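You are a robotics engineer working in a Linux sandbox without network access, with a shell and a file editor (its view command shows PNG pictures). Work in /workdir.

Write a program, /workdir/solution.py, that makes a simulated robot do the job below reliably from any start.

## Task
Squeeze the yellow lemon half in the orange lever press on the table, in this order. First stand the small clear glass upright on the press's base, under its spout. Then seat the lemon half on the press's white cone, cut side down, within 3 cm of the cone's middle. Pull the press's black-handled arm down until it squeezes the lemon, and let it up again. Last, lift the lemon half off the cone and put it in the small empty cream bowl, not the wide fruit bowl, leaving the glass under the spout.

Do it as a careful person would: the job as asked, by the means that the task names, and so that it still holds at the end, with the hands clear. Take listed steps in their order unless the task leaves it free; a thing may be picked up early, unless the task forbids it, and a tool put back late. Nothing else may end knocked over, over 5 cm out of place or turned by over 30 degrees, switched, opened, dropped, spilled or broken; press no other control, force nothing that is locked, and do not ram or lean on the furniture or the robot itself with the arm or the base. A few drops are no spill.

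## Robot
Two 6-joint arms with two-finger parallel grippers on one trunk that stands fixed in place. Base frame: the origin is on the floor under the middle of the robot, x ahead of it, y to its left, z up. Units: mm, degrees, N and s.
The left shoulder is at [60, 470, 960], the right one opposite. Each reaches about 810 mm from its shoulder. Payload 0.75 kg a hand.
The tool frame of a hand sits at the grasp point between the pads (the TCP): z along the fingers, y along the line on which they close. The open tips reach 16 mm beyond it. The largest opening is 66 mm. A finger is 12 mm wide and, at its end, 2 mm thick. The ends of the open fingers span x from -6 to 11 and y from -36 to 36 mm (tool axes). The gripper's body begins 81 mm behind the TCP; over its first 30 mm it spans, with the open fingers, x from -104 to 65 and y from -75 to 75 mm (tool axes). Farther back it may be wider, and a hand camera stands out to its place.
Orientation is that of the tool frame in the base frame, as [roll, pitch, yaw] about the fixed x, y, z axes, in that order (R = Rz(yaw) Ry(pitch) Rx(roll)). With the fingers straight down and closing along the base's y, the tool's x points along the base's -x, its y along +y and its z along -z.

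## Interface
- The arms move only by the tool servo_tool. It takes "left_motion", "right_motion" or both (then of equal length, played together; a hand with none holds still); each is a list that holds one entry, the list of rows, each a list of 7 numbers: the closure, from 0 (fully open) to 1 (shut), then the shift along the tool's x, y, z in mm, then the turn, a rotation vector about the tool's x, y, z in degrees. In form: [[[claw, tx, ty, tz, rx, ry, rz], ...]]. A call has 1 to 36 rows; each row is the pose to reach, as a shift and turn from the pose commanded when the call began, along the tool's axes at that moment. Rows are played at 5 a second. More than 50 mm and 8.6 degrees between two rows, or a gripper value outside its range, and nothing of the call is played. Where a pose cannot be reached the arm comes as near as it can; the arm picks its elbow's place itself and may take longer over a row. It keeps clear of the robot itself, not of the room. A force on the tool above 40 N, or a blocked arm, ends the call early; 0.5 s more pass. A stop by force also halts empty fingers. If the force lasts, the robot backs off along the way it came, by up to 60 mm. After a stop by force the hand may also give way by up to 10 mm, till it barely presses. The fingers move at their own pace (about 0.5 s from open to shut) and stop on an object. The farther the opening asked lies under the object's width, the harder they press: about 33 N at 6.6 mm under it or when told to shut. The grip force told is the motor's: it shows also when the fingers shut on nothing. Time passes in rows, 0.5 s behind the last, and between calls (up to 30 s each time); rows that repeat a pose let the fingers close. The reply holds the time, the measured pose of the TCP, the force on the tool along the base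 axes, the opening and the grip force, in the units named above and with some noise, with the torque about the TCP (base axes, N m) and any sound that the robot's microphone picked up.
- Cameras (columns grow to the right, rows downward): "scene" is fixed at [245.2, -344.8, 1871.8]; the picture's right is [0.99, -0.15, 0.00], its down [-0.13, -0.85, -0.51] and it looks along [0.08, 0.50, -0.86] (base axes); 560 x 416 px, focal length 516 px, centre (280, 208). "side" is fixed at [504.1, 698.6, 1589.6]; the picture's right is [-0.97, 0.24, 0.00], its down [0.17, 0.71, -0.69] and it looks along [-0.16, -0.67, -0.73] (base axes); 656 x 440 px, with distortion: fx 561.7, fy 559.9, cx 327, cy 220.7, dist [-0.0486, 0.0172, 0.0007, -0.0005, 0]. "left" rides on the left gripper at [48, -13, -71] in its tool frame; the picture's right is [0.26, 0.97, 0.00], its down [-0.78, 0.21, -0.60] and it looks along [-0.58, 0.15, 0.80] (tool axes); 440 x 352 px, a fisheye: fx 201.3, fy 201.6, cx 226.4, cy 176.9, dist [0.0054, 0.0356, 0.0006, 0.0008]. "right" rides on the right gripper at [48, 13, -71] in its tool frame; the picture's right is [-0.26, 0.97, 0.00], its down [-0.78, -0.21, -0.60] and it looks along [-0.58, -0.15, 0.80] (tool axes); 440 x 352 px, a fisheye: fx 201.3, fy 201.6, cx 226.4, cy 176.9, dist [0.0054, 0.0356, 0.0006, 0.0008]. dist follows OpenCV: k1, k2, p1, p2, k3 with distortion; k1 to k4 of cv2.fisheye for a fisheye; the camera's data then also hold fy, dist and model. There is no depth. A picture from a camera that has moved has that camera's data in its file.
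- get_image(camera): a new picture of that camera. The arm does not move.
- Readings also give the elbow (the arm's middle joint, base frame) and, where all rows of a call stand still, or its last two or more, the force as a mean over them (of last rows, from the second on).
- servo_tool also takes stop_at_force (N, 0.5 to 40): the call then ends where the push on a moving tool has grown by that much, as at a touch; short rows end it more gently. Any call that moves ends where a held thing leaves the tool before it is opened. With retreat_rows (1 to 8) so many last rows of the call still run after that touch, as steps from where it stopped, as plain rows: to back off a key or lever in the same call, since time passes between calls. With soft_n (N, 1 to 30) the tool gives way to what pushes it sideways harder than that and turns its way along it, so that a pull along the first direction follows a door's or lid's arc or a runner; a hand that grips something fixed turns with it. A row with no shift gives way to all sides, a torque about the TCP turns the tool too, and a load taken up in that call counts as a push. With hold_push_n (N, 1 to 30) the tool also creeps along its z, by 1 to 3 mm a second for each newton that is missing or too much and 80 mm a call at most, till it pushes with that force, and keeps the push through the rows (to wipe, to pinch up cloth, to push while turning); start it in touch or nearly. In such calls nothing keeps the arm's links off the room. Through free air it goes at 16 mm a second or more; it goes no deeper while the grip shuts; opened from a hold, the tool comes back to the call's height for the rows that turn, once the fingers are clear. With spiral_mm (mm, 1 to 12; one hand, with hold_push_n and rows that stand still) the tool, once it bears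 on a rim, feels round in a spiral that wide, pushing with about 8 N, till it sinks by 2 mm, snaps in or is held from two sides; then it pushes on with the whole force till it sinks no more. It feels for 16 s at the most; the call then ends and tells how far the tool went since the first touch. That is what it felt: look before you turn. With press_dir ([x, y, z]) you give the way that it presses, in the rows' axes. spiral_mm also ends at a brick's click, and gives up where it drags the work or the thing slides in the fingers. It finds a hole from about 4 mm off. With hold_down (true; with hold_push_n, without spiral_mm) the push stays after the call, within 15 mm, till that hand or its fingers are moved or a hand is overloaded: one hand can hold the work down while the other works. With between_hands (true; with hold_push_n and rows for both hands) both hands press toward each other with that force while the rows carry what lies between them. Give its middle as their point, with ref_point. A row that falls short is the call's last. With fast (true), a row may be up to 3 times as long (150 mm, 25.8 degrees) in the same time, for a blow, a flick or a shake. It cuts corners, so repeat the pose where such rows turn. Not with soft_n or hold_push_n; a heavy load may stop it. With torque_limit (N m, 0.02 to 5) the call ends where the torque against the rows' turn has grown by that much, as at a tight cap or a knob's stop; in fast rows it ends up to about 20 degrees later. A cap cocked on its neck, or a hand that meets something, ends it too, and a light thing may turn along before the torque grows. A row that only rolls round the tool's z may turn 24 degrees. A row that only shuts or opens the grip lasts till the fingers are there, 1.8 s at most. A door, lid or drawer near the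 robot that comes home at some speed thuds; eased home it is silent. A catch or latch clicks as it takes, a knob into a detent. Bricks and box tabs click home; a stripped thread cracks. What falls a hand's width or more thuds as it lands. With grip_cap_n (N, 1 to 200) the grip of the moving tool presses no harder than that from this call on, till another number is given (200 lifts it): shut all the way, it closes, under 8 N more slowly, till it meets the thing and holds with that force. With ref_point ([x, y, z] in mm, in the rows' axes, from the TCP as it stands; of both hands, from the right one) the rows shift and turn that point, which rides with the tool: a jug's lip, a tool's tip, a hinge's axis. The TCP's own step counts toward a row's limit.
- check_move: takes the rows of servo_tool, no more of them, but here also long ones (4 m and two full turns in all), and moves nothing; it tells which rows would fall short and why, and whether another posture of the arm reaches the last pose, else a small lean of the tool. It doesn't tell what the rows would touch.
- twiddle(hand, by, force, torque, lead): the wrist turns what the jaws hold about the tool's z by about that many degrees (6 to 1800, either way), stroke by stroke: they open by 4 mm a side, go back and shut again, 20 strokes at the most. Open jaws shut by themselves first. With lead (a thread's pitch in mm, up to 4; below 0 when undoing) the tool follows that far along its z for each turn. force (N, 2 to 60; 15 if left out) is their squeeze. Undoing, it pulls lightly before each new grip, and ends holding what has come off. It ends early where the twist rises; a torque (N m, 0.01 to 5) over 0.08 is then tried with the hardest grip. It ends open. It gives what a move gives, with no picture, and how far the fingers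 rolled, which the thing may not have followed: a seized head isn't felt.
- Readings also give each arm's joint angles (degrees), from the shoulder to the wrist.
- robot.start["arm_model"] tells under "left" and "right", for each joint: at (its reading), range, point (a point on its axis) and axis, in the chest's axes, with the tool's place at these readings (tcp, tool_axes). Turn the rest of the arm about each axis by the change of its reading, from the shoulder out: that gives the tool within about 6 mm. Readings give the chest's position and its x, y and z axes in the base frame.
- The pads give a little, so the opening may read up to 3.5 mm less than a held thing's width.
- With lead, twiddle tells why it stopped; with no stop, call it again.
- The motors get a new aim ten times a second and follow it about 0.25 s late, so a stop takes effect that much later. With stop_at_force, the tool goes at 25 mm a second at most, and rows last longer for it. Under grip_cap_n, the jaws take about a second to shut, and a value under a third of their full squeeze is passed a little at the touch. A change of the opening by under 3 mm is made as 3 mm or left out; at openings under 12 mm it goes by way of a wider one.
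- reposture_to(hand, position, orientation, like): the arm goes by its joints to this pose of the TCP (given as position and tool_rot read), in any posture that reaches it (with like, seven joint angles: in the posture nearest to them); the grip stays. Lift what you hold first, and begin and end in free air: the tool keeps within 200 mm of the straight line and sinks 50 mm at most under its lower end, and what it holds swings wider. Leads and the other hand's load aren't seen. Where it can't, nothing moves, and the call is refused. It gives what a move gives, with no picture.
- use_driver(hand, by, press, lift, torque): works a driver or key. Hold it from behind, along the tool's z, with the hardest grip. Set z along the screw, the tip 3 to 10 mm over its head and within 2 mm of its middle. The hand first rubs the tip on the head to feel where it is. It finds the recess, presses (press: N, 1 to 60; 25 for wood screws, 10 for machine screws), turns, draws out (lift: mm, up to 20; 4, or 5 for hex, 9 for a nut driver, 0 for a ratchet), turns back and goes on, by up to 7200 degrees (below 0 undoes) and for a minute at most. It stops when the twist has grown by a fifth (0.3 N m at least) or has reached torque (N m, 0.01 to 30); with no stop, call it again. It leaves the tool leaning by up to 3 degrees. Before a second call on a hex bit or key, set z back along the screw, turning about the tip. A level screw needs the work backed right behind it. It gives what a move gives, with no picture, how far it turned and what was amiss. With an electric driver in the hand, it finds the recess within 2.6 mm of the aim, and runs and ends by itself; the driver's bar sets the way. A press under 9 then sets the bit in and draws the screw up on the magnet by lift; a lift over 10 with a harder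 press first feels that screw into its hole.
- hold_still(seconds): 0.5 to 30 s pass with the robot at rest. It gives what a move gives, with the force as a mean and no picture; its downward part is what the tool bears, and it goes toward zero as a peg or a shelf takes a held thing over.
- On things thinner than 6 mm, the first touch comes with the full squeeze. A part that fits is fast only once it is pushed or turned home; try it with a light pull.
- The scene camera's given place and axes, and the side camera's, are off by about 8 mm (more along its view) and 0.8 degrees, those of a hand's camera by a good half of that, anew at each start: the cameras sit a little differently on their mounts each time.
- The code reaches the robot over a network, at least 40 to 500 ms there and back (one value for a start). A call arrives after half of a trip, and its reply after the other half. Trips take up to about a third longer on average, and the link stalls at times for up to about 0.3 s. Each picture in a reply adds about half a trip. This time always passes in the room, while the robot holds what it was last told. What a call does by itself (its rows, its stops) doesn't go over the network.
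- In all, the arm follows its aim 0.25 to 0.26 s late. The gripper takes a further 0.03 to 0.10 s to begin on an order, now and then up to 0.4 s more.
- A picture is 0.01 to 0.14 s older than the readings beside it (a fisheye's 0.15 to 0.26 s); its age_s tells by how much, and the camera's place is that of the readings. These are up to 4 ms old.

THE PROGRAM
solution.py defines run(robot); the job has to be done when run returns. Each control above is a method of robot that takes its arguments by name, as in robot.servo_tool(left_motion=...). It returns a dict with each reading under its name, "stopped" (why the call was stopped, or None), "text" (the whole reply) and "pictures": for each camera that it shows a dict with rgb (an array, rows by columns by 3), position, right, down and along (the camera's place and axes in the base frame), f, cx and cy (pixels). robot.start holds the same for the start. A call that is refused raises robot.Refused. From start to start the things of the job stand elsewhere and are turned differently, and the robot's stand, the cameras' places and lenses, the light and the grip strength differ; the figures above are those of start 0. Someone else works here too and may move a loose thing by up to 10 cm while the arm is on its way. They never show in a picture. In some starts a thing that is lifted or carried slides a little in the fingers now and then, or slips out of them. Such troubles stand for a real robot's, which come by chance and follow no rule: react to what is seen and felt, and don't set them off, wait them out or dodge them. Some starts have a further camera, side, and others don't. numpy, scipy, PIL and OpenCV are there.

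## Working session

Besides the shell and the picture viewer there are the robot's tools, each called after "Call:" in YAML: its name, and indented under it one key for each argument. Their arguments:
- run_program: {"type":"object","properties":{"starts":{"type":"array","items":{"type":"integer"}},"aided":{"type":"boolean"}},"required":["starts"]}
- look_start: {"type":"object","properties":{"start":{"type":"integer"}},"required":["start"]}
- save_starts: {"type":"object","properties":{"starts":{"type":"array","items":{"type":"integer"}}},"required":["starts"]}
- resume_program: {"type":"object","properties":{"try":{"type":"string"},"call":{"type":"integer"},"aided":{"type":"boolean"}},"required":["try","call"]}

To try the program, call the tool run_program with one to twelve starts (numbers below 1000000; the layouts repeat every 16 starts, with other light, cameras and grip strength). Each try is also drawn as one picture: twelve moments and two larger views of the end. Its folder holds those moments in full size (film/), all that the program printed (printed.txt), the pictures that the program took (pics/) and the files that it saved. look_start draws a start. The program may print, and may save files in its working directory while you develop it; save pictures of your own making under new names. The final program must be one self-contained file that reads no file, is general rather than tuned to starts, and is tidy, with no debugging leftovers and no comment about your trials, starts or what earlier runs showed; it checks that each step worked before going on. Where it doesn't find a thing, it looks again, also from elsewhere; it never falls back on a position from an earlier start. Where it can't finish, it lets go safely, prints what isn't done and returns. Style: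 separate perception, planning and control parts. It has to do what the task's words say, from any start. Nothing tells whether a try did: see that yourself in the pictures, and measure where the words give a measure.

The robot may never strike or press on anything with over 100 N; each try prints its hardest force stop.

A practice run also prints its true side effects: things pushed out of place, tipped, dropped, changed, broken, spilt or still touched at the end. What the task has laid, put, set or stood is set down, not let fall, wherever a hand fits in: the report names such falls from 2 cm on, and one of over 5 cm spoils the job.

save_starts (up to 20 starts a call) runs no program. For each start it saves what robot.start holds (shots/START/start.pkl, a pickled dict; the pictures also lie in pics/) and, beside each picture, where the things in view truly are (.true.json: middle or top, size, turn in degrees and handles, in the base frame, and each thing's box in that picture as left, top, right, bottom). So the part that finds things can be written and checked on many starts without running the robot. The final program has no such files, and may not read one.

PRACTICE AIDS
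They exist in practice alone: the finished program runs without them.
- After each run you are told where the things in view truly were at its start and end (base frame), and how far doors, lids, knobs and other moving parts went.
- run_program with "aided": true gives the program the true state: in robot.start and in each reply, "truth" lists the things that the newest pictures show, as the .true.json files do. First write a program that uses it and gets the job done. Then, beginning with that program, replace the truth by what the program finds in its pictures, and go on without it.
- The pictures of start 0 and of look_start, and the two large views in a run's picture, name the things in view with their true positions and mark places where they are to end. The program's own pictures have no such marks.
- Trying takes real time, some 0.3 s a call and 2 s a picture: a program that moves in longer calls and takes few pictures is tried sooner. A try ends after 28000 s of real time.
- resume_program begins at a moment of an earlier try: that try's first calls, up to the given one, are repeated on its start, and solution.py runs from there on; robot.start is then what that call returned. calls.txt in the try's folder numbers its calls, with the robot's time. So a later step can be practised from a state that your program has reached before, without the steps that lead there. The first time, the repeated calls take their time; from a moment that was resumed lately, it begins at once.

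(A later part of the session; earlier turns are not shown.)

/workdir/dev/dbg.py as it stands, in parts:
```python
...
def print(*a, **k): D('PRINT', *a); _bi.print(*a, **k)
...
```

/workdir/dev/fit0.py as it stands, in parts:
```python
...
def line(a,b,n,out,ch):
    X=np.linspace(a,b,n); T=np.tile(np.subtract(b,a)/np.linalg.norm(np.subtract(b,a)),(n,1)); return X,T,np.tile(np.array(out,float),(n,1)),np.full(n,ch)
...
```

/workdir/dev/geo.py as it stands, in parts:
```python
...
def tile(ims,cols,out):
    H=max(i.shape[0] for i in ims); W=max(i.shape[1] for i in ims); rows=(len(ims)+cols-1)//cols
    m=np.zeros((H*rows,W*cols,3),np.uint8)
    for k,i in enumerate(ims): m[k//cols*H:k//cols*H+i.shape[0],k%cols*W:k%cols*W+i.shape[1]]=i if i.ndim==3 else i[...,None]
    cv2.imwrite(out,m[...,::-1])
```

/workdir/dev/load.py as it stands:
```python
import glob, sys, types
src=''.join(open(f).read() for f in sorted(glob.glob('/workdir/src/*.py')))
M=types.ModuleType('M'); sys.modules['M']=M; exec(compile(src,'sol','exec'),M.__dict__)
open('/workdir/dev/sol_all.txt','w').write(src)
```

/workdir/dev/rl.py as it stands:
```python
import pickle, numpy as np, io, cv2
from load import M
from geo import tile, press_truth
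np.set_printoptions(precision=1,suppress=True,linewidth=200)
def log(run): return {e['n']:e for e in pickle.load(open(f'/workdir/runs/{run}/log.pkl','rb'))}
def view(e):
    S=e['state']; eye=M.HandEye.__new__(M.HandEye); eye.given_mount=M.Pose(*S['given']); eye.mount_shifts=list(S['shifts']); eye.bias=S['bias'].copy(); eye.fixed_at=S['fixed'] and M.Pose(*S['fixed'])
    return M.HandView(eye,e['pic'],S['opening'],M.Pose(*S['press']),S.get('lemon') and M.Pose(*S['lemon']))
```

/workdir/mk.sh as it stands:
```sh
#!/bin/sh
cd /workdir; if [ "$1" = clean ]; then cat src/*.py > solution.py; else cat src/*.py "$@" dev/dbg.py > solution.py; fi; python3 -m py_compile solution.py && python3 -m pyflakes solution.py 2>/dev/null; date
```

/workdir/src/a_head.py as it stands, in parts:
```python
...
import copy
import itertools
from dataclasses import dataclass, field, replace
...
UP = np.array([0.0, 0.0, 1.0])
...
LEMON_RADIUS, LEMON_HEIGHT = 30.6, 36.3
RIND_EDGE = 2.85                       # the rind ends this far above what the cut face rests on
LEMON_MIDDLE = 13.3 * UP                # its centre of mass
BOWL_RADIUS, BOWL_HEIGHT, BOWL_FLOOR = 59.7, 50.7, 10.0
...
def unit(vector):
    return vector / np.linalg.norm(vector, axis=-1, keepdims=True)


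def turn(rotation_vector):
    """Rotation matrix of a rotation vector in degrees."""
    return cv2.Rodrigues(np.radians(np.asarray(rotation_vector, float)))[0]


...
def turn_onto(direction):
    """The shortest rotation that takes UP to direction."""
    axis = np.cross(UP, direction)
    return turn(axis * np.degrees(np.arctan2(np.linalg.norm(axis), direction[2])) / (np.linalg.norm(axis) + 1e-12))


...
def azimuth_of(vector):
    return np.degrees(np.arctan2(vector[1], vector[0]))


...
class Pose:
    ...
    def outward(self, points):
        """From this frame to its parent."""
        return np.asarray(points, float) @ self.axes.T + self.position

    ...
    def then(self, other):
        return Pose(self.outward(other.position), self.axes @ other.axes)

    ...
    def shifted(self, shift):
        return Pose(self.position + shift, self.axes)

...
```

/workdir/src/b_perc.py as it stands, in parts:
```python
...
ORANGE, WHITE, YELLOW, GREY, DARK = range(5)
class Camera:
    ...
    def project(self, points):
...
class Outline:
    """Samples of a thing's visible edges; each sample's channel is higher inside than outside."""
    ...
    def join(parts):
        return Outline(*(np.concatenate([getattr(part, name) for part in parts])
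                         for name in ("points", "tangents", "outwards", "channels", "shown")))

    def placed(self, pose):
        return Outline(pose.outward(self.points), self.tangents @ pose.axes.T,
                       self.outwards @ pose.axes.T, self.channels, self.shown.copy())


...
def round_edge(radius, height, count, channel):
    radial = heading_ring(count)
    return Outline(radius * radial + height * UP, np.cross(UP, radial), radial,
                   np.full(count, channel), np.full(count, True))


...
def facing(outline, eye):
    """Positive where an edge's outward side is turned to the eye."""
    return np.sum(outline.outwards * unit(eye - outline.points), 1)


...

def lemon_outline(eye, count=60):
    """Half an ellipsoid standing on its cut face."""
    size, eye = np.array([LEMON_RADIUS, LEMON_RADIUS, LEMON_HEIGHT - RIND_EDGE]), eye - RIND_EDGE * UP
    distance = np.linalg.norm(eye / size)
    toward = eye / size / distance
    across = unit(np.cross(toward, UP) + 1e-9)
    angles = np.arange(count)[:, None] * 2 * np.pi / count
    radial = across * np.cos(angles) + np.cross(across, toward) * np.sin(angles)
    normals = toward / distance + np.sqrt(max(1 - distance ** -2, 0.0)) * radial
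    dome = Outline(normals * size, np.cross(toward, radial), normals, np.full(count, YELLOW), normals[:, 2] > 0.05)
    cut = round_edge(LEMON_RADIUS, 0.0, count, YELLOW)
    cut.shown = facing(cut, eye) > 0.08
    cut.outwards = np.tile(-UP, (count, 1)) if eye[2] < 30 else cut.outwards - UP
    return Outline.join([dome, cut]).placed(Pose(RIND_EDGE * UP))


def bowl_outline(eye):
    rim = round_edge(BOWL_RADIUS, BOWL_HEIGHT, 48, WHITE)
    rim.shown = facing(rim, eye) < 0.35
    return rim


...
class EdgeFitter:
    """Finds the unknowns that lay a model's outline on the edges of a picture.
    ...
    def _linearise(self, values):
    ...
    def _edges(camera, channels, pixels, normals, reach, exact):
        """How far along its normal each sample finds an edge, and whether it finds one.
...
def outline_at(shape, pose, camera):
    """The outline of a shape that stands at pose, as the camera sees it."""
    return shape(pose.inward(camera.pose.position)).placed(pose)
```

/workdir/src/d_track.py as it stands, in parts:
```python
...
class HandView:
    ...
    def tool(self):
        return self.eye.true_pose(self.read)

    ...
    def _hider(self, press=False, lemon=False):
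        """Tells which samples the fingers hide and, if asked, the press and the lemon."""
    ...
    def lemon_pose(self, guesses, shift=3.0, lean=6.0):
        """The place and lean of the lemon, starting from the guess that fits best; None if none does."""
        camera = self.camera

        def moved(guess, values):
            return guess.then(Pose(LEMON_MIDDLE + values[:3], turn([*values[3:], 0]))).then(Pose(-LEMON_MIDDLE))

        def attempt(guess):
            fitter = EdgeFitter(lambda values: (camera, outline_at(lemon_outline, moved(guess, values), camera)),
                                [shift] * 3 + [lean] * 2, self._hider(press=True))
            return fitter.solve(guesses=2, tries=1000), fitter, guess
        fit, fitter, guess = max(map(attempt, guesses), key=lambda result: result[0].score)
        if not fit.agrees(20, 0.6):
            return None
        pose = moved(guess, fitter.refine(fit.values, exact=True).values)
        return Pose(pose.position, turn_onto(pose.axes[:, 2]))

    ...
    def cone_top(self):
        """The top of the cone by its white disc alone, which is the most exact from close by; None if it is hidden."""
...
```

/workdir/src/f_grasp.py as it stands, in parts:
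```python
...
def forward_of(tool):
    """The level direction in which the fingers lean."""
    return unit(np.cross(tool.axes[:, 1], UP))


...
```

```bash
cd /workdir/dev; cat > t20.py <<'E'
from rl import *
L=log('011_start1'); ims=[]
for n in (19,21):
    e=L[n]; v=view(e); e['state']['lemon']=(np.array([9.8,.3,17.3]),v.tool.axes.T); v=view(e); r=v.lemon_pose([v.tool.then(v.lemon)]); cam=v.camera
    F=M.EdgeFitter(lambda x:(cam,M.outline_at(M.lemon_outline,r.shifted(x),cam)),[1,1,1],v._hider(press=True))
    cam,ch,px,nm,sh,sl=F._linearise(np.zeros(3)); off,fo=F._edges(cam,ch,px,nm,2.,True)
    c=cam.project(r.outward(12*M.UP)); k=5; x0,y0=int(c[0]-85),int(c[1]-75)
    im=cv2.resize(cam.rgb.astype(np.uint8)[y0:y0+150,x0:x0+170],None,fx=k,fy=k,interpolation=cv2.INTER_CUBIC); im=(255*(im/255.)**.6).astype(np.uint8)
    for p,o,s,f,nn in zip(px,off,sh,fo,nm):
        if s:
            q=(p-[x0,y0]+.5)*k; cv2.circle(im,tuple(q.astype(int)),2,(0,0,255) if f else (255,0,0),-1); cv2.line(im,tuple(q.astype(int)),tuple((q+nn*o*40).astype(int)),(255,0,255),1)
    ims.append(np.ascontiguousarray(im[::-1,::-1]))
tile(ims,2,'/workdir/v/m.png')
E
python3 t20.py
```

```text
(no output)
```

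View /workdir/v/m.png

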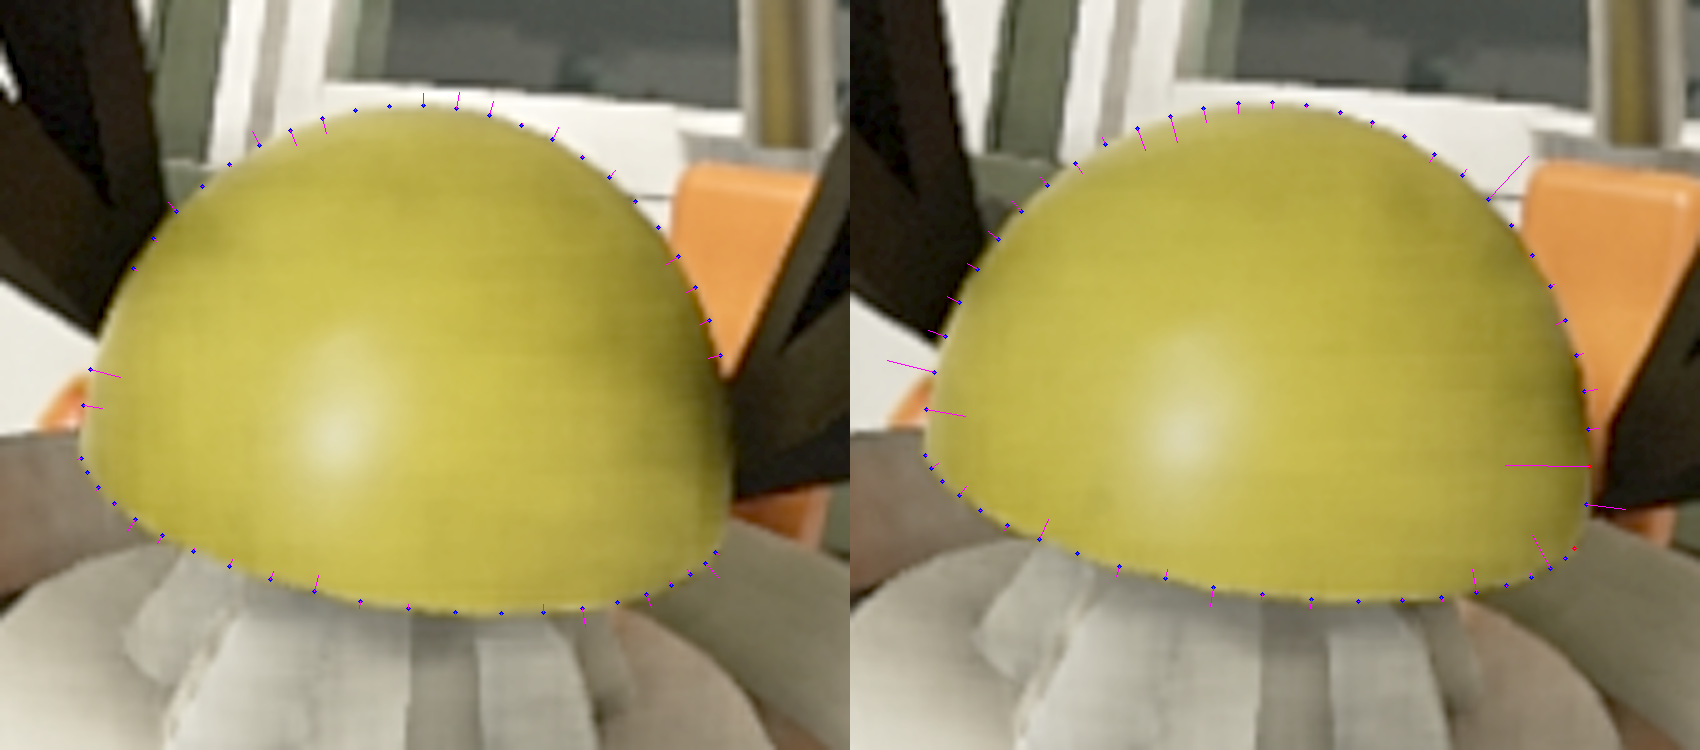

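```bash
cd /workdir && python3 - <<'E'
p='src/b_perc.py'; s=open(p).read()
i=s.index("def lemon_outline"); j=s.index("def bowl_outline")
s=s[:i]+'''def lemon_outline(eye, squash=0.0, count=60):
    """Half an ellipsoid standing on its cut face; a grip narrows it by squash along its y."""
    size, eye = np.array([LEMON_RADIUS, LEMON_RADIUS - squash / 2, LEMON_HEIGHT - RIND_EDGE]), eye - RIND_EDGE * UP
    distance = np.linalg.norm(eye / size)
    toward = eye / size / distance
    across = unit(np.cross(toward, UP) + 1e-9)
    angles = np.arange(count)[:, None] * 2 * np.pi / count
    radial = across * np.cos(angles) + np.cross(across, toward) * np.sin(angles)
    normals = toward / distance + np.sqrt(max(1 - distance ** -2, 0.0)) * radial
    dome = Outline(normals * size, np.cross(toward, radial), normals, np.full(count, YELLOW), normals[:, 2] > 0.05)
    cut = round_edge(1.0, 0.0, count, YELLOW)
    cut.points *= size
    cut.shown = facing(cut, eye) > 0.08
    cut.outwards = np.tile(-UP, (count, 1)) if eye[2] < 30 else cut.outwards - UP
    return Outline.join([dome, cut]).placed(Pose(RIND_EDGE * UP))


'''+s[j:]
open(p,'w').write(s)
p='src/d_track.py'; s=open(p).read()
s=s.replace('''        camera = self.camera

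        def moved(guess, values):
            return guess.then(Pose(LEMON_MIDDLE + values[:3], turn([*values[3:], 0]))).then(Pose(-LEMON_MIDDLE))
''','''        camera, spin = self.camera, turn((azimuth_of(self.tool.axes[:, 1]) - 90) * UP)
        shape = functools.partial(lemon_outline, squash=LEMON_SQUASH * (self.opening < 2 * LEMON_RADIUS))

        def moved(guess, values):
            middle = Pose(guess.outward(LEMON_MIDDLE), turn_onto(guess.axes[:, 2]) @ spin)
            return middle.then(Pose(values[:3], turn([*values[3:], 0]))).then(Pose(-LEMON_MIDDLE))
''').replace("outline_at(lemon_outline, moved(guess, values), camera)","outline_at(shape, moved(guess, values), camera)")
open(p,'w').write(s)
p='src/a_head.py'; s=open(p).read()
s=s.replace("import itertools","import functools\nimport itertools").replace("LEMON_MIDDLE =","LEMON_SQUASH = 1.2                      # how much narrower it is in the grip\nLEMON_MIDDLE =")
open(p,'w').write(s)
E
cd dev; cat > t21.py <<'E'
from rl import *
L=log('011_start1')
for sq in (0,1.0,1.5,2.0):
  M.LEMON_SQUASH=sq; E=[]
  for n in (1,3,5,7,9,11,13,15,17,19):
    e=L[n]; v=view(e); e['state']['lemon']=(np.array([9.8,.3,17.3]),v.tool.axes.T); v=view(e); r=v.lemon_pose([v.tool.then(v.lemon)]); c=v.cone_top(); fw=M.forward_of(v.tool); lf=np.cross(M.UP,fw); d=r.outward(18*M.UP)-c-18*M.UP
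    tt=e['truth']['lemon half']; d-=np.array(tt['centre'])-[540,150,951]
    E.append([d@fw,d@lf,d[2],r.lean-tt['tilt']])
  with np.printoptions(precision=2): print(sq,np.mean(E,0),np.std(E,0))
E
python3 t21.py
```

```text
0 [ 1.21 -0.04  0.1   0.83] [0.32 0.17 0.24 0.14]
1.0 [ 0.33 -0.24  0.14 -0.11] [0.31 0.17 0.24 0.16]
1.5 [-0.11 -0.35  0.16 -0.56] [0.3  0.17 0.24 0.19]
2.0 [-0.55 -0.45  0.16 -0.99] [0.29 0.17 0.24 0.2 ]
```

```bash
cd /workdir && ./mk.sh
```

```text
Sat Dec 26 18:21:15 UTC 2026
```

Call:
run_program:
  starts: [1,3,4,10]
  aided: true

```text
start 1: the program ran to its end; ended at 388 s after 151 calls; force stops 0; side effects: none; picture: runs/013_start1/film.png
truly, at the start (base frame, mm): juice glass middle [481.0, 16.0, 790.0], turned -41.0 degrees; juice spout stand top [423.0, 150.0, 760.0], turned -90.0 degrees; lemon half middle [307.0, -32.0, 763.0], turned -4.0 degrees; citrus press middle [501.0, 150.0, 858.0], turned -90.0 degrees; citrus press arm middle [578.0, 150.0, 1098.0], turned to -0.0 degrees (shut 0.0, open 78.0); dessert bowl middle [385.0, 321.0, 771.0], turned -103.0 degrees; carrot baby food jar lid middle [380.0, 560.0, 808.0], turned -90.0 degrees; carrot baby food jar middle [380.0, 560.0, 778.0], turned -90.0 degrees; toddler spoon middle [380.0, 450.0, 748.0], turned 102.0 degrees
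truly, at the end (base frame, mm): juice glass middle [420.0, 141.0, 806.0], turned -58.0 degrees; juice spout stand top [423.0, 150.0, 760.0], turned -90.0 degrees; lemon half middle [384.0, 321.0, 770.0], turned 76.0 degrees; citrus press middle [501.0, 150.0, 858.0], turned -90.0 degrees; citrus press arm middle [578.0, 150.0, 1098.0], turned to -0.0 degrees (shut 0.0, open 78.0); dessert bowl middle [385.0, 321.0, 771.0], turned -103.0 degrees; carrot baby food jar lid middle [380.0, 560.0, 808.0], turned -90.0 degrees; carrot baby food jar middle [380.0, 560.0, 778.0], turned -90.0 degrees; toddler spoon middle [380.0, 450.0, 748.0], turned 102.0 degrees
truly, parts that move: citrus press arm turns from 0 (shut) to 78 (open) degrees: -0 at the start, -0 to 63.2 on the way, -0 at the end; reamer cone slides from 0 (shut) to 4 (open) mm: -0 at the start, -0 to 4 on the way, -0 at the end; nook window sash slides from 0 (shut) to 470 (open) mm: -0 at the start, -0 to -0 on the way, -0 at the end; right table drawer slides from 0 (shut) to 260 (open) mm: 0 at the start, 0 to 0 on the way, 0 at the end; left table drawer slides from 0 (shut) to 260 (open) mm: 0 at the start, 0 to 0 on the way, 0 at the end
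bowl_lemon: the bowl is not where it was
bowl_lemon: the bowl is not where it was
bowl_lemon: the bowl is not where it was
cpu 58 calls 151

start 3: the program ran to its end; ended at 505 s after 184 calls; force stops 0; side effects: baby spoon was pushed out of place; lemon half was dropped, not set down; picture: runs/013_start3/film.png
truly, at the start (base frame, mm): juice glass middle [430.0, 1.0, 790.0], turned 94.0 degrees; juice spout stand top [440.0, 128.0, 760.0], turned -92.0 degrees; lemon half middle [291.0, 23.0, 763.0], turned 55.0 degrees; citrus press middle [518.0, 126.0, 858.0], turned -92.0 degrees; citrus press arm middle [595.0, 123.0, 1098.0], turned to -0.0 degrees (shut 0.0, open 78.0); dessert bowl middle [376.0, 316.0, 771.0], turned -19.0 degrees; carrot baby food jar lid middle [380.0, 560.0, 808.0], turned -90.0 degrees; carrot baby food jar middle [380.0, 560.0, 778.0], turned -90.0 degrees; toddler spoon middle [380.0, 450.0, 748.0], turned 102.0 degrees
truly, at the end (base frame, mm): juice glass middle [430.0, 132.0, 806.0], turned 105.0 degrees; juice spout stand top [440.0, 128.0, 760.0], turned -92.0 degrees; lemon half middle [429.0, 457.0, 763.0], turned -176.0 degrees; citrus press middle [518.0, 126.0, 858.0], turned -92.0 degrees; citrus press arm middle [595.0, 123.0, 1098.0], turned to -0.0 degrees (shut 0.0, open 78.0); dessert bowl middle [376.0, 316.0, 771.0], turned -19.0 degrees; carrot baby food jar lid middle [380.0, 560.0, 808.0], turned -90.0 degrees; carrot baby food jar middle [380.0, 560.0, 778.0], turned -90.0 degrees; toddler spoon middle [381.0, 429.0, 748.0], turned 71.0 degrees
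truly, parts that move: citrus press arm turns from 0 (shut) to 78 (open) degrees: -0 at the start, -0 to 63 on the way, -0 at the end; reamer cone slides from 0 (shut) to 4 (open) mm: -0 at the start, -0 to 4 on the way, -0 at the end; nook window sash slides from 0 (shut) to 470 (open) mm: -0 at the start, -0 to -0 on the way, -0 at the end; left table drawer slides from 0 (shut) to 260 (open) mm: 0 at the start, 0 to 0 on the way, 0 at the end; right table drawer slides from 0 (shut) to 260 (open) mm: 0 at the start, 0 to 0 on the way, 0 at the end
bowl_lemon: the bowl is not where it was
bowl_lemon: the bowl is not where it was
bowl_lemon: the left arm was stopped: stopped in row 12 (left hand): the held thing left the tool; the commanded pose is now the measured one
bowl_lemon: the lemon is not where it was
bowl_lemon: the lemon is not where it was
bowl_lemon: the lemon is not where it was
bowl_lemon: the lemon is not where it was
Not done: put the lemon half in the small bowl (the lemon is not where it was).
cpu 111 calls 184

start 4: the program ran to its end; ended at 262 s after 124 calls; force stops 0; side effects: none; picture: runs/013_start4/film.png
truly, at the start (base frame, mm): juice glass middle [420.0, -39.0, 790.0], turned 37.0 degrees; juice spout stand top [411.0, 109.0, 760.0], turned -93.0 degrees; lemon half middle [316.0, -77.0, 763.0], turned 99.0 degrees; citrus press middle [489.0, 106.0, 858.0], turned -93.0 degrees; citrus press arm middle [566.0, 102.0, 1098.0], turned to -0.0 degrees (shut 0.0, open 78.0); dessert bowl middle [333.0, 269.0, 771.0], turned -102.0 degrees; carrot baby food jar lid middle [330.0, 510.0, 808.0], turned -90.0 degrees; carrot baby food jar middle [330.0, 510.0, 778.0], turned -90.0 degrees; toddler spoon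 middle [330.0, 400.0, 748.0], turned 102.0 degrees; letter block middle [330.0, -290.0, 765.0], turned 90.0 degrees
truly, at the end (base frame, mm): juice glass middle [402.0, 113.0, 806.0], turned 38.0 degrees; juice spout stand top [411.0, 109.0, 760.0], turned -93.0 degrees; lemon half middle [331.0, 270.0, 771.0], turned 163.0 degrees; citrus press middle [489.0, 106.0, 858.0], turned -93.0 degrees; citrus press arm middle [566.0, 102.0, 1098.0], turned to -0.0 degrees (shut 0.0, open 78.0); dessert bowl middle [333.0, 269.0, 771.0], turned -102.0 degrees; carrot baby food jar lid middle [330.0, 510.0, 808.0], turned -90.0 degrees; carrot baby food jar middle [330.0, 510.0, 778.0], turned -90.0 degrees; toddler spoon middle [330.0, 400.0, 748.0], turned 102.0 degrees; letter block middle [330.0, -290.0, 765.0], turned 90.0 degrees
truly, parts that move: citrus press arm turns from 0 (shut) to 78 (open) degrees: -0 at the start, -0 to 62.8 on the way, -0 at the end; reamer cone slides from 0 (shut) to 4 (open) mm: -0 at the start, -0 to 4 on the way, -0 at the end; nook window sash slides from 0 (shut) to 470 (open) mm: -0 at the start, -0 to -0 on the way, -0 at the end
stand_glass: the glass is not where it was
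cpu 75 calls 124

start 10: the program ran to its end; ended at 231 s after 97 calls; force stops 0; side effects: none; picture: runs/013_start10/film.png
truly, at the start (base frame, mm): juice glass middle [475.0, -80.0, 790.0], turned 96.0 degrees; juice spout stand top [484.0, 133.0, 760.0], turned -84.0 degrees; lemon half middle [326.0, 20.0, 763.0], turned 163.0 degrees; citrus press middle [561.0, 141.0, 858.0], turned -84.0 degrees; citrus press arm middle [637.0, 149.0, 1098.0], turned to -0.0 degrees (shut 0.0, open 78.0); dessert bowl middle [475.0, 334.0, 771.0], turned -94.0 degrees; carrot baby food jar lid middle [380.0, 560.0, 808.0], turned -90.0 degrees; carrot baby food jar middle [380.0, 560.0, 778.0], turned -90.0 degrees; toddler spoon middle [380.0, 450.0, 748.0], turned 102.0 degrees
truly, at the end (base frame, mm): juice glass middle [485.0, 139.0, 806.0], turned 122.0 degrees; juice spout stand top [483.0, 133.0, 760.0], turned -84.0 degrees; lemon half middle [473.0, 334.0, 771.0], turned -125.0 degrees; citrus press middle [561.0, 141.0, 858.0], turned -84.0 degrees; citrus press arm middle [637.0, 149.0, 1098.0], turned to -0.0 degrees (shut 0.0, open 78.0); dessert bowl middle [475.0, 334.0, 771.0], turned -94.0 degrees; carrot baby food jar lid middle [380.0, 560.0, 808.0], turned -90.0 degrees; carrot baby food jar middle [380.0, 560.0, 778.0], turned -90.0 degrees; toddler spoon middle [380.0, 450.0, 748.0], turned 102.0 degrees
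truly, parts that move: citrus press arm turns from 0 (shut) to 78 (open) degrees: -0 at the start, -0 to 62.7 on the way, -0 at the end; reamer cone slides from 0 (shut) to 4 (open) mm: -0 at the start, -0 to 4 on the way, -0 at the end; nook window sash slides from 0 (shut) to 470 (open) mm: -0 at the start, -0 to -0 on the way, -0 at the end
cpu 37 calls 97
```

```bash
cd /workdir; ls; wc -l src/*; cat mk.sh; ls runs | tail -20
```

```text
__pycache__
dev
mk.sh
pics
runs
shots
solution.py
src
src_v3
start0
tools_sum.py
v
  117 src/a_head.py
  334 src/b_perc.py
  140 src/c_survey.py
  152 src/d_track.py
  266 src/e_plan.py
  224 src/f_grasp.py
  152 src/g_arm.py
  503 src/h_job.py
 1888 total
#!/bin/sh
cd /workdir; if [ "$1" = clean ]; then cat src/*.py > solution.py; else cat src/*.py "$@" dev/dbg.py > solution.py; fi; python3 -m py_compile solution.py && python3 -m pyflakes solution.py 2>/dev/null; date
002_start3
003_start1
003_start9
004_start1
004_start13
004_start24
005_start1
005_start3
006_start1
007_start1
008_start1
009_start1
010_start1
011_start1
012_start1
013_start1
013_start10
013_start3
013_start4
```

```bash
cd /workdir; cat src/a_head.py src/b_perc.py
```

```text
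"""Squeeze a lemon half in a lever press.

The file has four parts: the shapes of the things, perception, planning and control.
Lengths are in mm and angles in degrees.  The "world" is the base frame, anchored to the press:
whenever a hand's camera sees the press, it tells how far that hand lies from its readings.
"""
import copy
import functools
import itertools
from dataclasses import dataclass, field, replace

import cv2
import numpy as np
from scipy.ndimage import gaussian_filter, gaussian_filter1d, map_coordinates
from scipy.spatial import cKDTree
from scipy.spatial.transform import Rotation

# ======================================================================================
# Shapes and geometry
# ======================================================================================

TABLE_Z = 745.0
UP = np.array([0.0, 0.0, 1.0])

# The press in its own frame: the origin is on the table under the cone, x points to the post.
PLATE_FRONT, PLATE_BACK, PLATE_SIDE, PLATE_EDGE, PLATE_TOP = -170.4, 71.0, 68.9, 14.3, 15.5
FUNNEL_RADIUS, FUNNEL_FLOOR, FUNNEL_TOP = 72.0, 152.0, 171.0
DISC_RADIUS, DISC_BOTTOM, DISC_TOP, CONE_TOP = 39.75, 162.6, 167.65, 188.0
BODY_LOW_RADIUS, BODY_HIGH_RADIUS, BAND_RADIUS, BAND_TOP = 59.55, 55.5, 62.6, 149.2
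POST_FRONT, POST_BACK, POST_SIDE, POST_TOP = 74.9, 90.0, 15.2, 226.0
STAND = np.array([-117.0, 0.0, PLATE_TOP])
PIVOT = np.array([82.0, 0.0, 231.0])
LEVER_REST, LEVER_ON_LEMON = 17.5, 79.0     # the lever's lean from the vertical
HANDLE_AT, LEVER_LENGTH = 208.0, 241.0
SPOUT_ROOT, SPOUT_TIP = np.array([-65.0, 0.0, 153.0]), np.array([-117.0, 0.0, 143.0])

GLASS_HEIGHT, GLASS_RIM, GLASS_FOOT = 90.5, 32.8, 27.1
GLASS_FLOOR, GLASS_FLOOR_RADIUS = 9.45, 26.9
LEMON_RADIUS, LEMON_HEIGHT = 30.6, 36.3
RIND_EDGE = 2.85                       # the rind ends this far above what the cut face rests on
LEMON_SQUASH = 1.2                      # how much narrower it is in the grip
LEMON_MIDDLE = 13.3 * UP                # its centre of mass
BOWL_RADIUS, BOWL_HEIGHT, BOWL_FLOOR = 59.7, 50.7, 10.0
BOWL_WALL = np.array([[0, 7.5], [27, 7.5], [43, 13.5], [51, 24], [55.5, 36], [57.5, 48.5]])   # radius, height

FULL_OPENING = 66.0
TIP_REACH = 16.0


def unit(vector):
    return vector / np.linalg.norm(vector, axis=-1, keepdims=True)


def turn(rotation_vector):
    """Rotation matrix of a rotation vector in degrees."""
    return cv2.Rodrigues(np.radians(np.asarray(rotation_vector, float)))[0]


def turn_vector(matrix):
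    return np.degrees(cv2.Rodrigues(matrix)[0].ravel())


def turn_onto(direction):
    """The shortest rotation that takes UP to direction."""
    axis = np.cross(UP, direction)
    return turn(axis * np.degrees(np.arctan2(np.linalg.norm(axis), direction[2])) / (np.linalg.norm(axis) + 1e-12))


def heading(azimuth):
    return np.array([np.cos(np.radians(azimuth)), np.sin(np.radians(azimuth)), 0.0])


def azimuth_of(vector):
    return np.degrees(np.arctan2(vector[1], vector[0]))


@dataclass
class Pose:
    position: np.ndarray
    axes: np.ndarray = field(default_factory=lambda: np.eye(3))

    def outward(self, points):
        """From this frame to its parent."""
        return np.asarray(points, float) @ self.axes.T + self.position

    def inward(self, points):
        return (np.asarray(points, float) - self.position) @ self.axes

    def then(self, other):
        return Pose(self.outward(other.position), self.axes @ other.axes)

    def inverse(self):
        return Pose(-self.position @ self.axes, self.axes.T)

    def shifted(self, shift):
        return Pose(self.position + shift, self.axes)

    def nudged(self, nudge):
        """Shifted by nudge[:3] and turned about its own origin by nudge[3:], in parent axes."""
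        return Pose(self.position + nudge[:3], turn(nudge[3:6]) @ self.axes)

    def drawn_back(self, distance):
        return self.shifted(-distance * self.axes[:, 2])

    def distance(self, other):
        return np.linalg.norm(self.position - other.position)

    @property
    def lean(self):
        """The angle between this frame's z and the vertical."""
        return np.degrees(np.arccos(np.clip(self.axes[2, 2], -1, 1)))

    def toward(self, other, share):
        swing = turn_vector(other.axes @ self.axes.T)
        return self.nudged(share * np.r_[other.position - self.position, swing])


# ======================================================================================
# Perception: cameras, outlines and fitting
# ======================================================================================

ORANGE, WHITE, YELLOW, GREY, DARK = range(5)


class Camera:
    """A picture together with the lens and the pose that it was taken with."""

    def __init__(self, picture):
        self.rgb = np.asarray(picture["rgb"]).astype(np.float32)
        left, _, right = np.linalg.svd(np.array([picture[k] for k in ("right", "down", "along")], float).T)
        self.pose = Pose(np.array(picture["position"], float), left @ right)
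        self.focal = np.array([picture["f"], picture.get("fy", picture["f"])], float)
        self.centre = np.array([picture["cx"], picture["cy"]], float)
        self.fisheye = picture.get("model") == "fisheye"
        self.dist = np.r_[np.asarray(picture.get("dist", []), float), np.zeros(5)]
        red, green, blue = np.moveaxis(self.rgb, 2, 0)
        self.channels = np.stack([red - green, 0.5 * blue, 0.7 * (2 * green - red - blue),
                                  300 * (1 - (red - blue) / (red + blue + 20)), -self.rgb.max(2)])
        self.lit = cv2.blur(self.rgb.max(2), (3, 3)) > 24

    def at(self, pose):
        moved = copy.copy(self)
        moved.pose = pose
        return moved

    def project(self, points):
        x, y, z = np.moveaxis(self.pose.inward(points), -1, 0)
        k = self.dist
        if self.fisheye:
            radius = np.hypot(x, y) + 1e-9
            angle = np.minimum(np.arctan2(radius, z), 1.6)
            scale = angle * np.polyval([k[3], k[2], k[1], k[0], 1.0], angle ** 2) / radius
            x, y = x * scale, y * scale
        else:
            x, y = np.clip(x / np.maximum(z, 1.0), -1.5, 1.5), np.clip(y / np.maximum(z, 1.0), -1.5, 1.5)
            square = x * x + y * y
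            scale = np.polyval([k[4], k[1], k[0], 1.0], square)
            x, y = (x * scale + 2 * k[2] * x * y + k[3] * (square + 2 * x * x),
                    y * scale + 2 * k[3] * x * y + k[2] * (square + 2 * y * y))
        return np.stack([x, y], -1) * self.focal + self.centre

    def frames(self, pixels, margin=4):
        """Which pixels lie in the picture, and in the image circle of a fisheye."""
        height, width = self.lit.shape
        inside = np.all((pixels > margin) & (pixels < [width - 1 - margin, height - 1 - margin]), -1)
        if self.fisheye:
            inside &= np.linalg.norm((pixels - self.centre) / self.focal, axis=-1) < 1.08
        return inside

    def look_up(self, image, pixels):
        rows = np.clip(np.rint(pixels[..., 1]).astype(int), 0, image.shape[0] - 1)
        columns = np.clip(np.rint(pixels[..., 0]).astype(int), 0, image.shape[1] - 1)
        return image[rows, columns]


@dataclass
class Outline:
    """Samples of a thing's visible edges; each sample's channel is higher inside than outside."""
    points: np.ndarray
    tangents: np.ndarray
    outwards: np.ndarray
    channels: np.ndarray
    shown: np.ndarray

    @staticmethod
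    def join(parts):
        return Outline(*(np.concatenate([getattr(part, name) for part in parts])
                         for name in ("points", "tangents", "outwards", "channels", "shown")))

    def placed(self, pose):
        return Outline(pose.outward(self.points), self.tangents @ pose.axes.T,
                       self.outwards @ pose.axes.T, self.channels, self.shown.copy())


def straight_edge(start, end, count, outward, channel, shown=True):
    along = unit(np.subtract(end, start, dtype=float))
    return Outline(np.linspace(start, end, count), np.tile(along, (count, 1)),
                   np.tile(np.asarray(outward, float), (count, 1)), np.full(count, channel), np.full(count, shown))


def round_edge(radius, height, count, channel):
    radial = heading_ring(count)
    return Outline(radius * radial + height * UP, np.cross(UP, radial), radial,
                   np.full(count, channel), np.full(count, True))


def heading_ring(count):
    angles = np.arange(count) * 2 * np.pi / count
    return np.c_[np.cos(angles), np.sin(angles), np.zeros(count)]


def cone_flanks(low, high, eye, count, channel):
    """The two silhouette lines of an upright cone between the circles (radius, height)."""
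    radius = low[0] + (high[0] - low[0]) * (eye[2] - low[1]) / (high[1] - low[1])
    ratio = radius / (np.hypot(eye[0], eye[1]) + 1e-6)
    spread = np.degrees(np.arccos(np.clip(ratio, -1, 1)))
    sides = [heading(azimuth_of(eye) + sign * spread) for sign in (-1, 1)]
    return [straight_edge(low[0] * side + low[1] * UP, high[0] * side + high[1] * UP, count, side, channel,
                          abs(ratio) < 0.9) for side in sides]


def facing(outline, eye):
    """Positive where an edge's outward side is turned to the eye."""
    return np.sum(outline.outwards * unit(eye - outline.points), 1)


def press_outline(eye):
    """The press in its own frame, seen from eye."""
    top, side = PLATE_EDGE, PLATE_SIDE
    plate = Outline.join([
        straight_edge([PLATE_FRONT, 8 - side, top], [PLATE_FRONT, side - 8, top], 16, [-1, 0, 0], ORANGE),
        straight_edge([PLATE_FRONT + 8, -side, top], [PLATE_BACK - 8, -side, top], 22, [0, -1, 0], ORANGE),
        straight_edge([PLATE_FRONT + 8, side, top], [PLATE_BACK - 8, side, top], 22, [0, 1, 0], ORANGE)])
    plate.shown = np.sum(plate.outwards * (eye - plate.points), 1) < 0.35 * (eye[2] - top)

    body = Outline.join(cone_flanks((BODY_LOW_RADIUS, 30.0), (BODY_HIGH_RADIUS, 120.0), eye, 10, ORANGE))
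    behind = body.points + (body.points - eye) * ((body.points[:, 2] - top) / np.maximum(
        eye[2] - body.points[:, 2], 1.0))[:, None]
    body.shown &= (np.abs(behind[:, 1]) > side) | (behind[:, 0] > PLATE_BACK)

    distance = np.hypot(eye[0], eye[1])
    band = round_edge(BAND_RADIUS, BAND_TOP, 40, ORANGE)
    band.shown = ((band.outwards @ eye > 0.5 * distance) & (np.abs(band.points[:, 1]) > 14)
                  & (eye[2] - BAND_TOP < 1.2 * (distance - 66)))
    band.outwards[:] = UP

    post = []
    for sign in (-1, 1):
        x = POST_BACK if sign * eye[1] > POST_SIDE else POST_FRONT
        outward = [1 if x == POST_BACK else -1 if -sign * eye[1] > POST_SIDE else 0, sign, 0]
        post.append(straight_edge([x, sign * POST_SIDE, 180], [x, sign * POST_SIDE, POST_TOP - 7], 8, outward, ORANGE))

    rest = Outline.join([plate, body, band] + post)
    rest.shown &= ~behind_press(rest.points, eye)
    return Outline.join([rest, disc_outline(eye, 48)])


def disc_outline(eye, count=96):
    """The white disc under the cone, in the press's frame: its far top edge and its near bottom edge."""
    disc = round_edge(DISC_RADIUS, DISC_TOP, count, WHITE)
    disc.points[facing(disc, eye) > 0, 2] = DISC_BOTTOM
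    distance = np.hypot(eye[0], eye[1]) + 1e-6
    slope = (eye[2] - DISC_TOP) / distance
    disc.shown = (slope > 0.2) & ((disc.outwards @ eye > -0.3 * distance) | (slope > 0.7))
    return disc


def behind_press(points, eye):
    """Which points (in the press's frame) its round body hides from eye."""
    ray = points[:, None] + np.linspace(0.01, 0.9, 40)[None, :, None] * (eye - points)[:, None]
    radius = np.interp(ray[..., 2], [14, 15, 125, 151, FUNNEL_TOP, FUNNEL_TOP + 1, CONE_TOP],
                       [0, 54, 54, 61, 71, 22, 0])
    return np.any(np.hypot(ray[..., 0], ray[..., 1]) < radius, 1)


def glass_outline(eye):
    """The flanks, the far rim and the pale inner floor, which shows better than the foot."""
    floor, rim = round_edge(GLASS_FLOOR_RADIUS, GLASS_FLOOR, 32, GREY), round_edge(GLASS_RIM, GLASS_HEIGHT, 28, GREY)
    rim.shown = facing(rim, eye) < 0.05
    flanks = cone_flanks((GLASS_FOOT - 1, 12.0), (GLASS_RIM - 1, GLASS_HEIGHT), eye, 14, GREY)
    return Outline.join(flanks + [floor, rim])


def lemon_outline(eye, squash=0.0, count=60):
    """Half an ellipsoid standing on its cut face; a grip narrows it by squash along its y."""
    size, eye = np.array([LEMON_RADIUS, LEMON_RADIUS - squash / 2, LEMON_HEIGHT - RIND_EDGE]), eye - RIND_EDGE * UP
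    distance = np.linalg.norm(eye / size)
    toward = eye / size / distance
    across = unit(np.cross(toward, UP) + 1e-9)
    angles = np.arange(count)[:, None] * 2 * np.pi / count
    radial = across * np.cos(angles) + np.cross(across, toward) * np.sin(angles)
    normals = toward / distance + np.sqrt(max(1 - distance ** -2, 0.0)) * radial
    dome = Outline(normals * size, np.cross(toward, radial), normals, np.full(count, YELLOW), normals[:, 2] > 0.05)
    cut = round_edge(1.0, 0.0, count, YELLOW)
    cut.points *= size
    cut.shown = facing(cut, eye) > 0.08
    cut.outwards = np.tile(-UP, (count, 1)) if eye[2] < 30 else cut.outwards - UP
    return Outline.join([dome, cut]).placed(Pose(RIND_EDGE * UP))


def bowl_outline(eye):
    rim = round_edge(BOWL_RADIUS, BOWL_HEIGHT, 48, WHITE)
    rim.shown = facing(rim, eye) < 0.35
    return rim


def finger_outline(opening):
    """The edges of both fingertips in the tool's frame."""
    edges = []
    for sign in (-1, 1):
        mirror, gap = np.array([1.0, sign, 1.0]), np.array([0.0, opening / 2, 0.0])
        for start, end, count, outward in (([5.0, 0, 16], [-2.0, 0, 16], 5, [0, 0, 1]),
                                           ([-4.0, 0, 13.6], [-6.2, 0, -8], 10, [-1, -1, 0]),
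                                           ([7.5, 2.3, 12.9], [11.5, 19.5, -15], 12, [1, 1, 1])):
            edges.append(straight_edge((start + gap) * mirror, (end + gap) * mirror, count, outward * mirror, DARK))
    return Outline.join(edges)


def behind_fingers(points, eye, opening):
    """Which points (in the tool's frame) the fingers hide from eye."""
    length = np.linalg.norm(points - eye, axis=1)[:, None]
    steps = np.minimum(np.arange(20.0, 125.0, 3.0), length)
    x, y, z = np.moveaxis(eye + steps[..., None] * unit(points - eye)[:, None], -1, 0)
    back, out = TIP_REACH + 1.5 - z, np.abs(y) - opening / 2
    return np.any((back > 0) & (out > -1.5) & (out < np.minimum(3 + 0.62 * back, 40))
                  & (x > -6 - 0.15 * back) & (x < 9 + 0.2 * back), 1)


def behind_lemon(points, eye):
    """Which points (in the lemon's frame) it hides from eye, with a little to spare."""
    rays = unit(points - eye)
    along = (rays @ -eye)[:, None] + np.linspace(-36, 36, 19)
    spots = eye + np.minimum(along, np.linalg.norm(points - eye, axis=1)[:, None])[..., None] * rays[:, None]
    size = np.array([LEMON_RADIUS, LEMON_RADIUS, LEMON_HEIGHT]) + 3
    return np.any((spots[..., 2] > -1) & (np.linalg.norm(spots / size, axis=-1) < 1), 1)


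@dataclass
class Fit:
    values: np.ndarray          # the fitted unknowns
    spread: np.ndarray          # their standard deviations
    shown: np.ndarray           # per sample: should be visible
    matched: np.ndarray         # per sample: lies on an edge of the picture
    score: float

    def agrees(self, least, share, part=slice(None)):
        count = self.matched[part].sum()
        return count >= least and count >= share * self.shown[part].sum()


class EdgeFitter:
    """Finds the unknowns that lay a model's outline on the edges of a picture.

    scene(values) gives the camera and the outline; the unknowns are expected near zero, within spread.
    hidden(camera, outline) marks samples that other things cover.
    """

    def __init__(self, scene, spread, hidden=None):
        self.scene, self.prior, self.hidden = scene, np.asarray(spread, float), hidden

    def _linearise(self, values):
        camera, outline = self.scene(values)
        pixels = camera.project(outline.points)
        along = camera.project(outline.points + outline.tangents) - pixels
        normals = unit(np.c_[-along[:, 1], along[:, 0]] + 1e-9)
        normals *= np.sign(np.sum(normals * (camera.project(outline.points + outline.outwards) - pixels), 1))[:, None]
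        shown = outline.shown & camera.frames(pixels)
        if self.hidden is not None:
            shown &= ~self.hidden(camera, outline)
        slopes = []
        for step in 0.05 * np.eye(len(values)):
            moved_camera, moved_outline = self.scene(values + step)
            slopes.append((moved_camera.project(moved_outline.points) - pixels) / 0.05)
        return camera, outline.channels, pixels, normals, shown, np.stack(slopes, -1)

    def _guesses(self, count, tries):
        """The most promising, distinct starting values out of many drawn from the prior."""
        camera, channels, pixels, normals, shown, slopes = self._linearise(np.zeros(len(self.prior)))
        if shown.sum() < 6:
            return []
        channels, pixels, normals, slopes = channels[shown], pixels[shown], normals[shown], slopes[shown]
        down, right = np.gradient(gaussian_filter(camera.channels, (0, 2.2, 2.2)), axis=(1, 2))
        draws = np.random.default_rng(0).normal(size=(tries, len(self.prior))) * np.linspace(0, 1.5, tries)[:, None] ** 0.5
        moves = np.einsum("nij,kj->kni", slopes, draws * self.prior)
        rows = np.clip(np.rint(pixels[:, 1] + moves[..., 1]).astype(int), 0, down.shape[1] - 1)
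        columns = np.clip(np.rint(pixels[:, 0] + moves[..., 0]).astype(int), 0, down.shape[2] - 1)
        drop = -(right[channels, rows, columns] * normals[:, 0] + down[channels, rows, columns] * normals[:, 1])
        drop[(channels == GREY) & ~camera.lit[rows, columns]] = 0
        merit = np.clip(drop, -2, 6).sum(1) - np.sum(draws ** 2, 1)
        guesses = []
        while len(guesses) < count and np.isfinite(merit.max()):
            best = merit.argmax()
            guesses.append(draws[best] * self.prior)
            merit[np.abs(np.sum((moves - moves[best]) * normals, 2)).mean(1) < 2.5] = -np.inf
        return guesses

    @staticmethod
    def _edges(camera, channels, pixels, normals, reach, exact):
        """How far along its normal each sample finds an edge, and whether it finds one.

        A sample's own channel tells its edge from others; all colours together place it more exactly.
        """
        offsets = np.arange(-reach - 2, reach + 2.1, 0.5)
        line = pixels[:, None] + offsets[None, :, None] * normals[:, None]
        sideways = np.c_[-normals[:, 1], normals[:, 0]][:, None]

        def fall(images, layers):
            layers = np.broadcast_to(layers, line.shape[:2])
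            profile = np.mean([map_coordinates(images, [layers, spot[..., 1], spot[..., 0]], order=1, mode="nearest")
                               for spot in (line - 1.3 * sideways, line, line + 1.3 * sideways)], 0)
            return -2 * gaussian_filter1d(profile, 1.6, axis=1, order=1)
        if exact:
            drop = np.linalg.norm([fall(np.moveaxis(camera.rgb, 2, 0), k) for k in range(3)], axis=0)
        else:
            drop = fall(camera.channels, channels[:, None])
        peaks = (drop[:, 4:-4] >= drop[:, 3:-5]) & (drop[:, 4:-4] >= drop[:, 5:-3])
        nearness = np.exp(-0.5 * (offsets[4:-4] / reach) ** 2)
        best = np.argmax(peaks * np.sqrt(np.maximum(drop[:, 4:-4], 0)) * nearness, 1) + 4
        before, peak, after = (drop[np.arange(len(best)), best + k] for k in (-1, 0, 1))
        offset = offsets[best] + 0.5 * np.clip(0.5 * (before - after) / (before - 2 * peak + after - 1e-6), -1, 1)
        found = (peak > (8 if exact else 4)) & (peak >= before) & (peak >= after)
        inner = camera.look_up(camera.lit, pixels + (offset - 2)[:, None] * normals)
        return offset, found & (inner | (channels == DARK))

    def refine(self, values, exact=False):
        for reach in (2.5, 2.0, 1.5) if exact else (7.0, 4.5, 3.0, 2.0, 2.0):
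            camera, channels, pixels, normals, shown, slopes = self._linearise(values)
            offset, found = self._edges(camera, channels, pixels, normals, reach, exact)
            design = np.einsum("ni,nij->nj", normals, slopes)
            noise = np.where(channels == GREY, 2.0, 1.0)
            step = np.zeros(len(values))
            for _ in range(5):
                miss = (offset - design @ step) / noise
                weight = (shown & found) / (1 + (miss / (0.3 * reach)) ** 2) / noise ** 2
                information = design.T @ (weight[:, None] * design) + np.diag(self.prior ** -2)
                step = np.linalg.solve(information, design.T @ (weight * offset) - values / self.prior ** 2)
            values = values + step
        matched = shown & found & (np.abs(offset - design @ step) < 0.5 + 0.6 * noise)
        score = matched.sum() - 0.5 * (shown & ~matched).sum() - 0.5 * np.sum((values / self.prior) ** 2)
        return Fit(values, np.sqrt(np.diag(np.linalg.inv(information))), shown, matched, score)

    def solve(self, guesses=3, tries=2500):
        starts = [np.zeros(len(self.prior))] + self._guesses(guesses, tries)
        return max((self.refine(values) for values in starts), key=lambda fit: fit.score)


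def outline_at(shape, pose, camera):
    """The outline of a shape that stands at pose, as the camera sees it."""
    return shape(pose.inward(camera.pose.position)).placed(pose)
```

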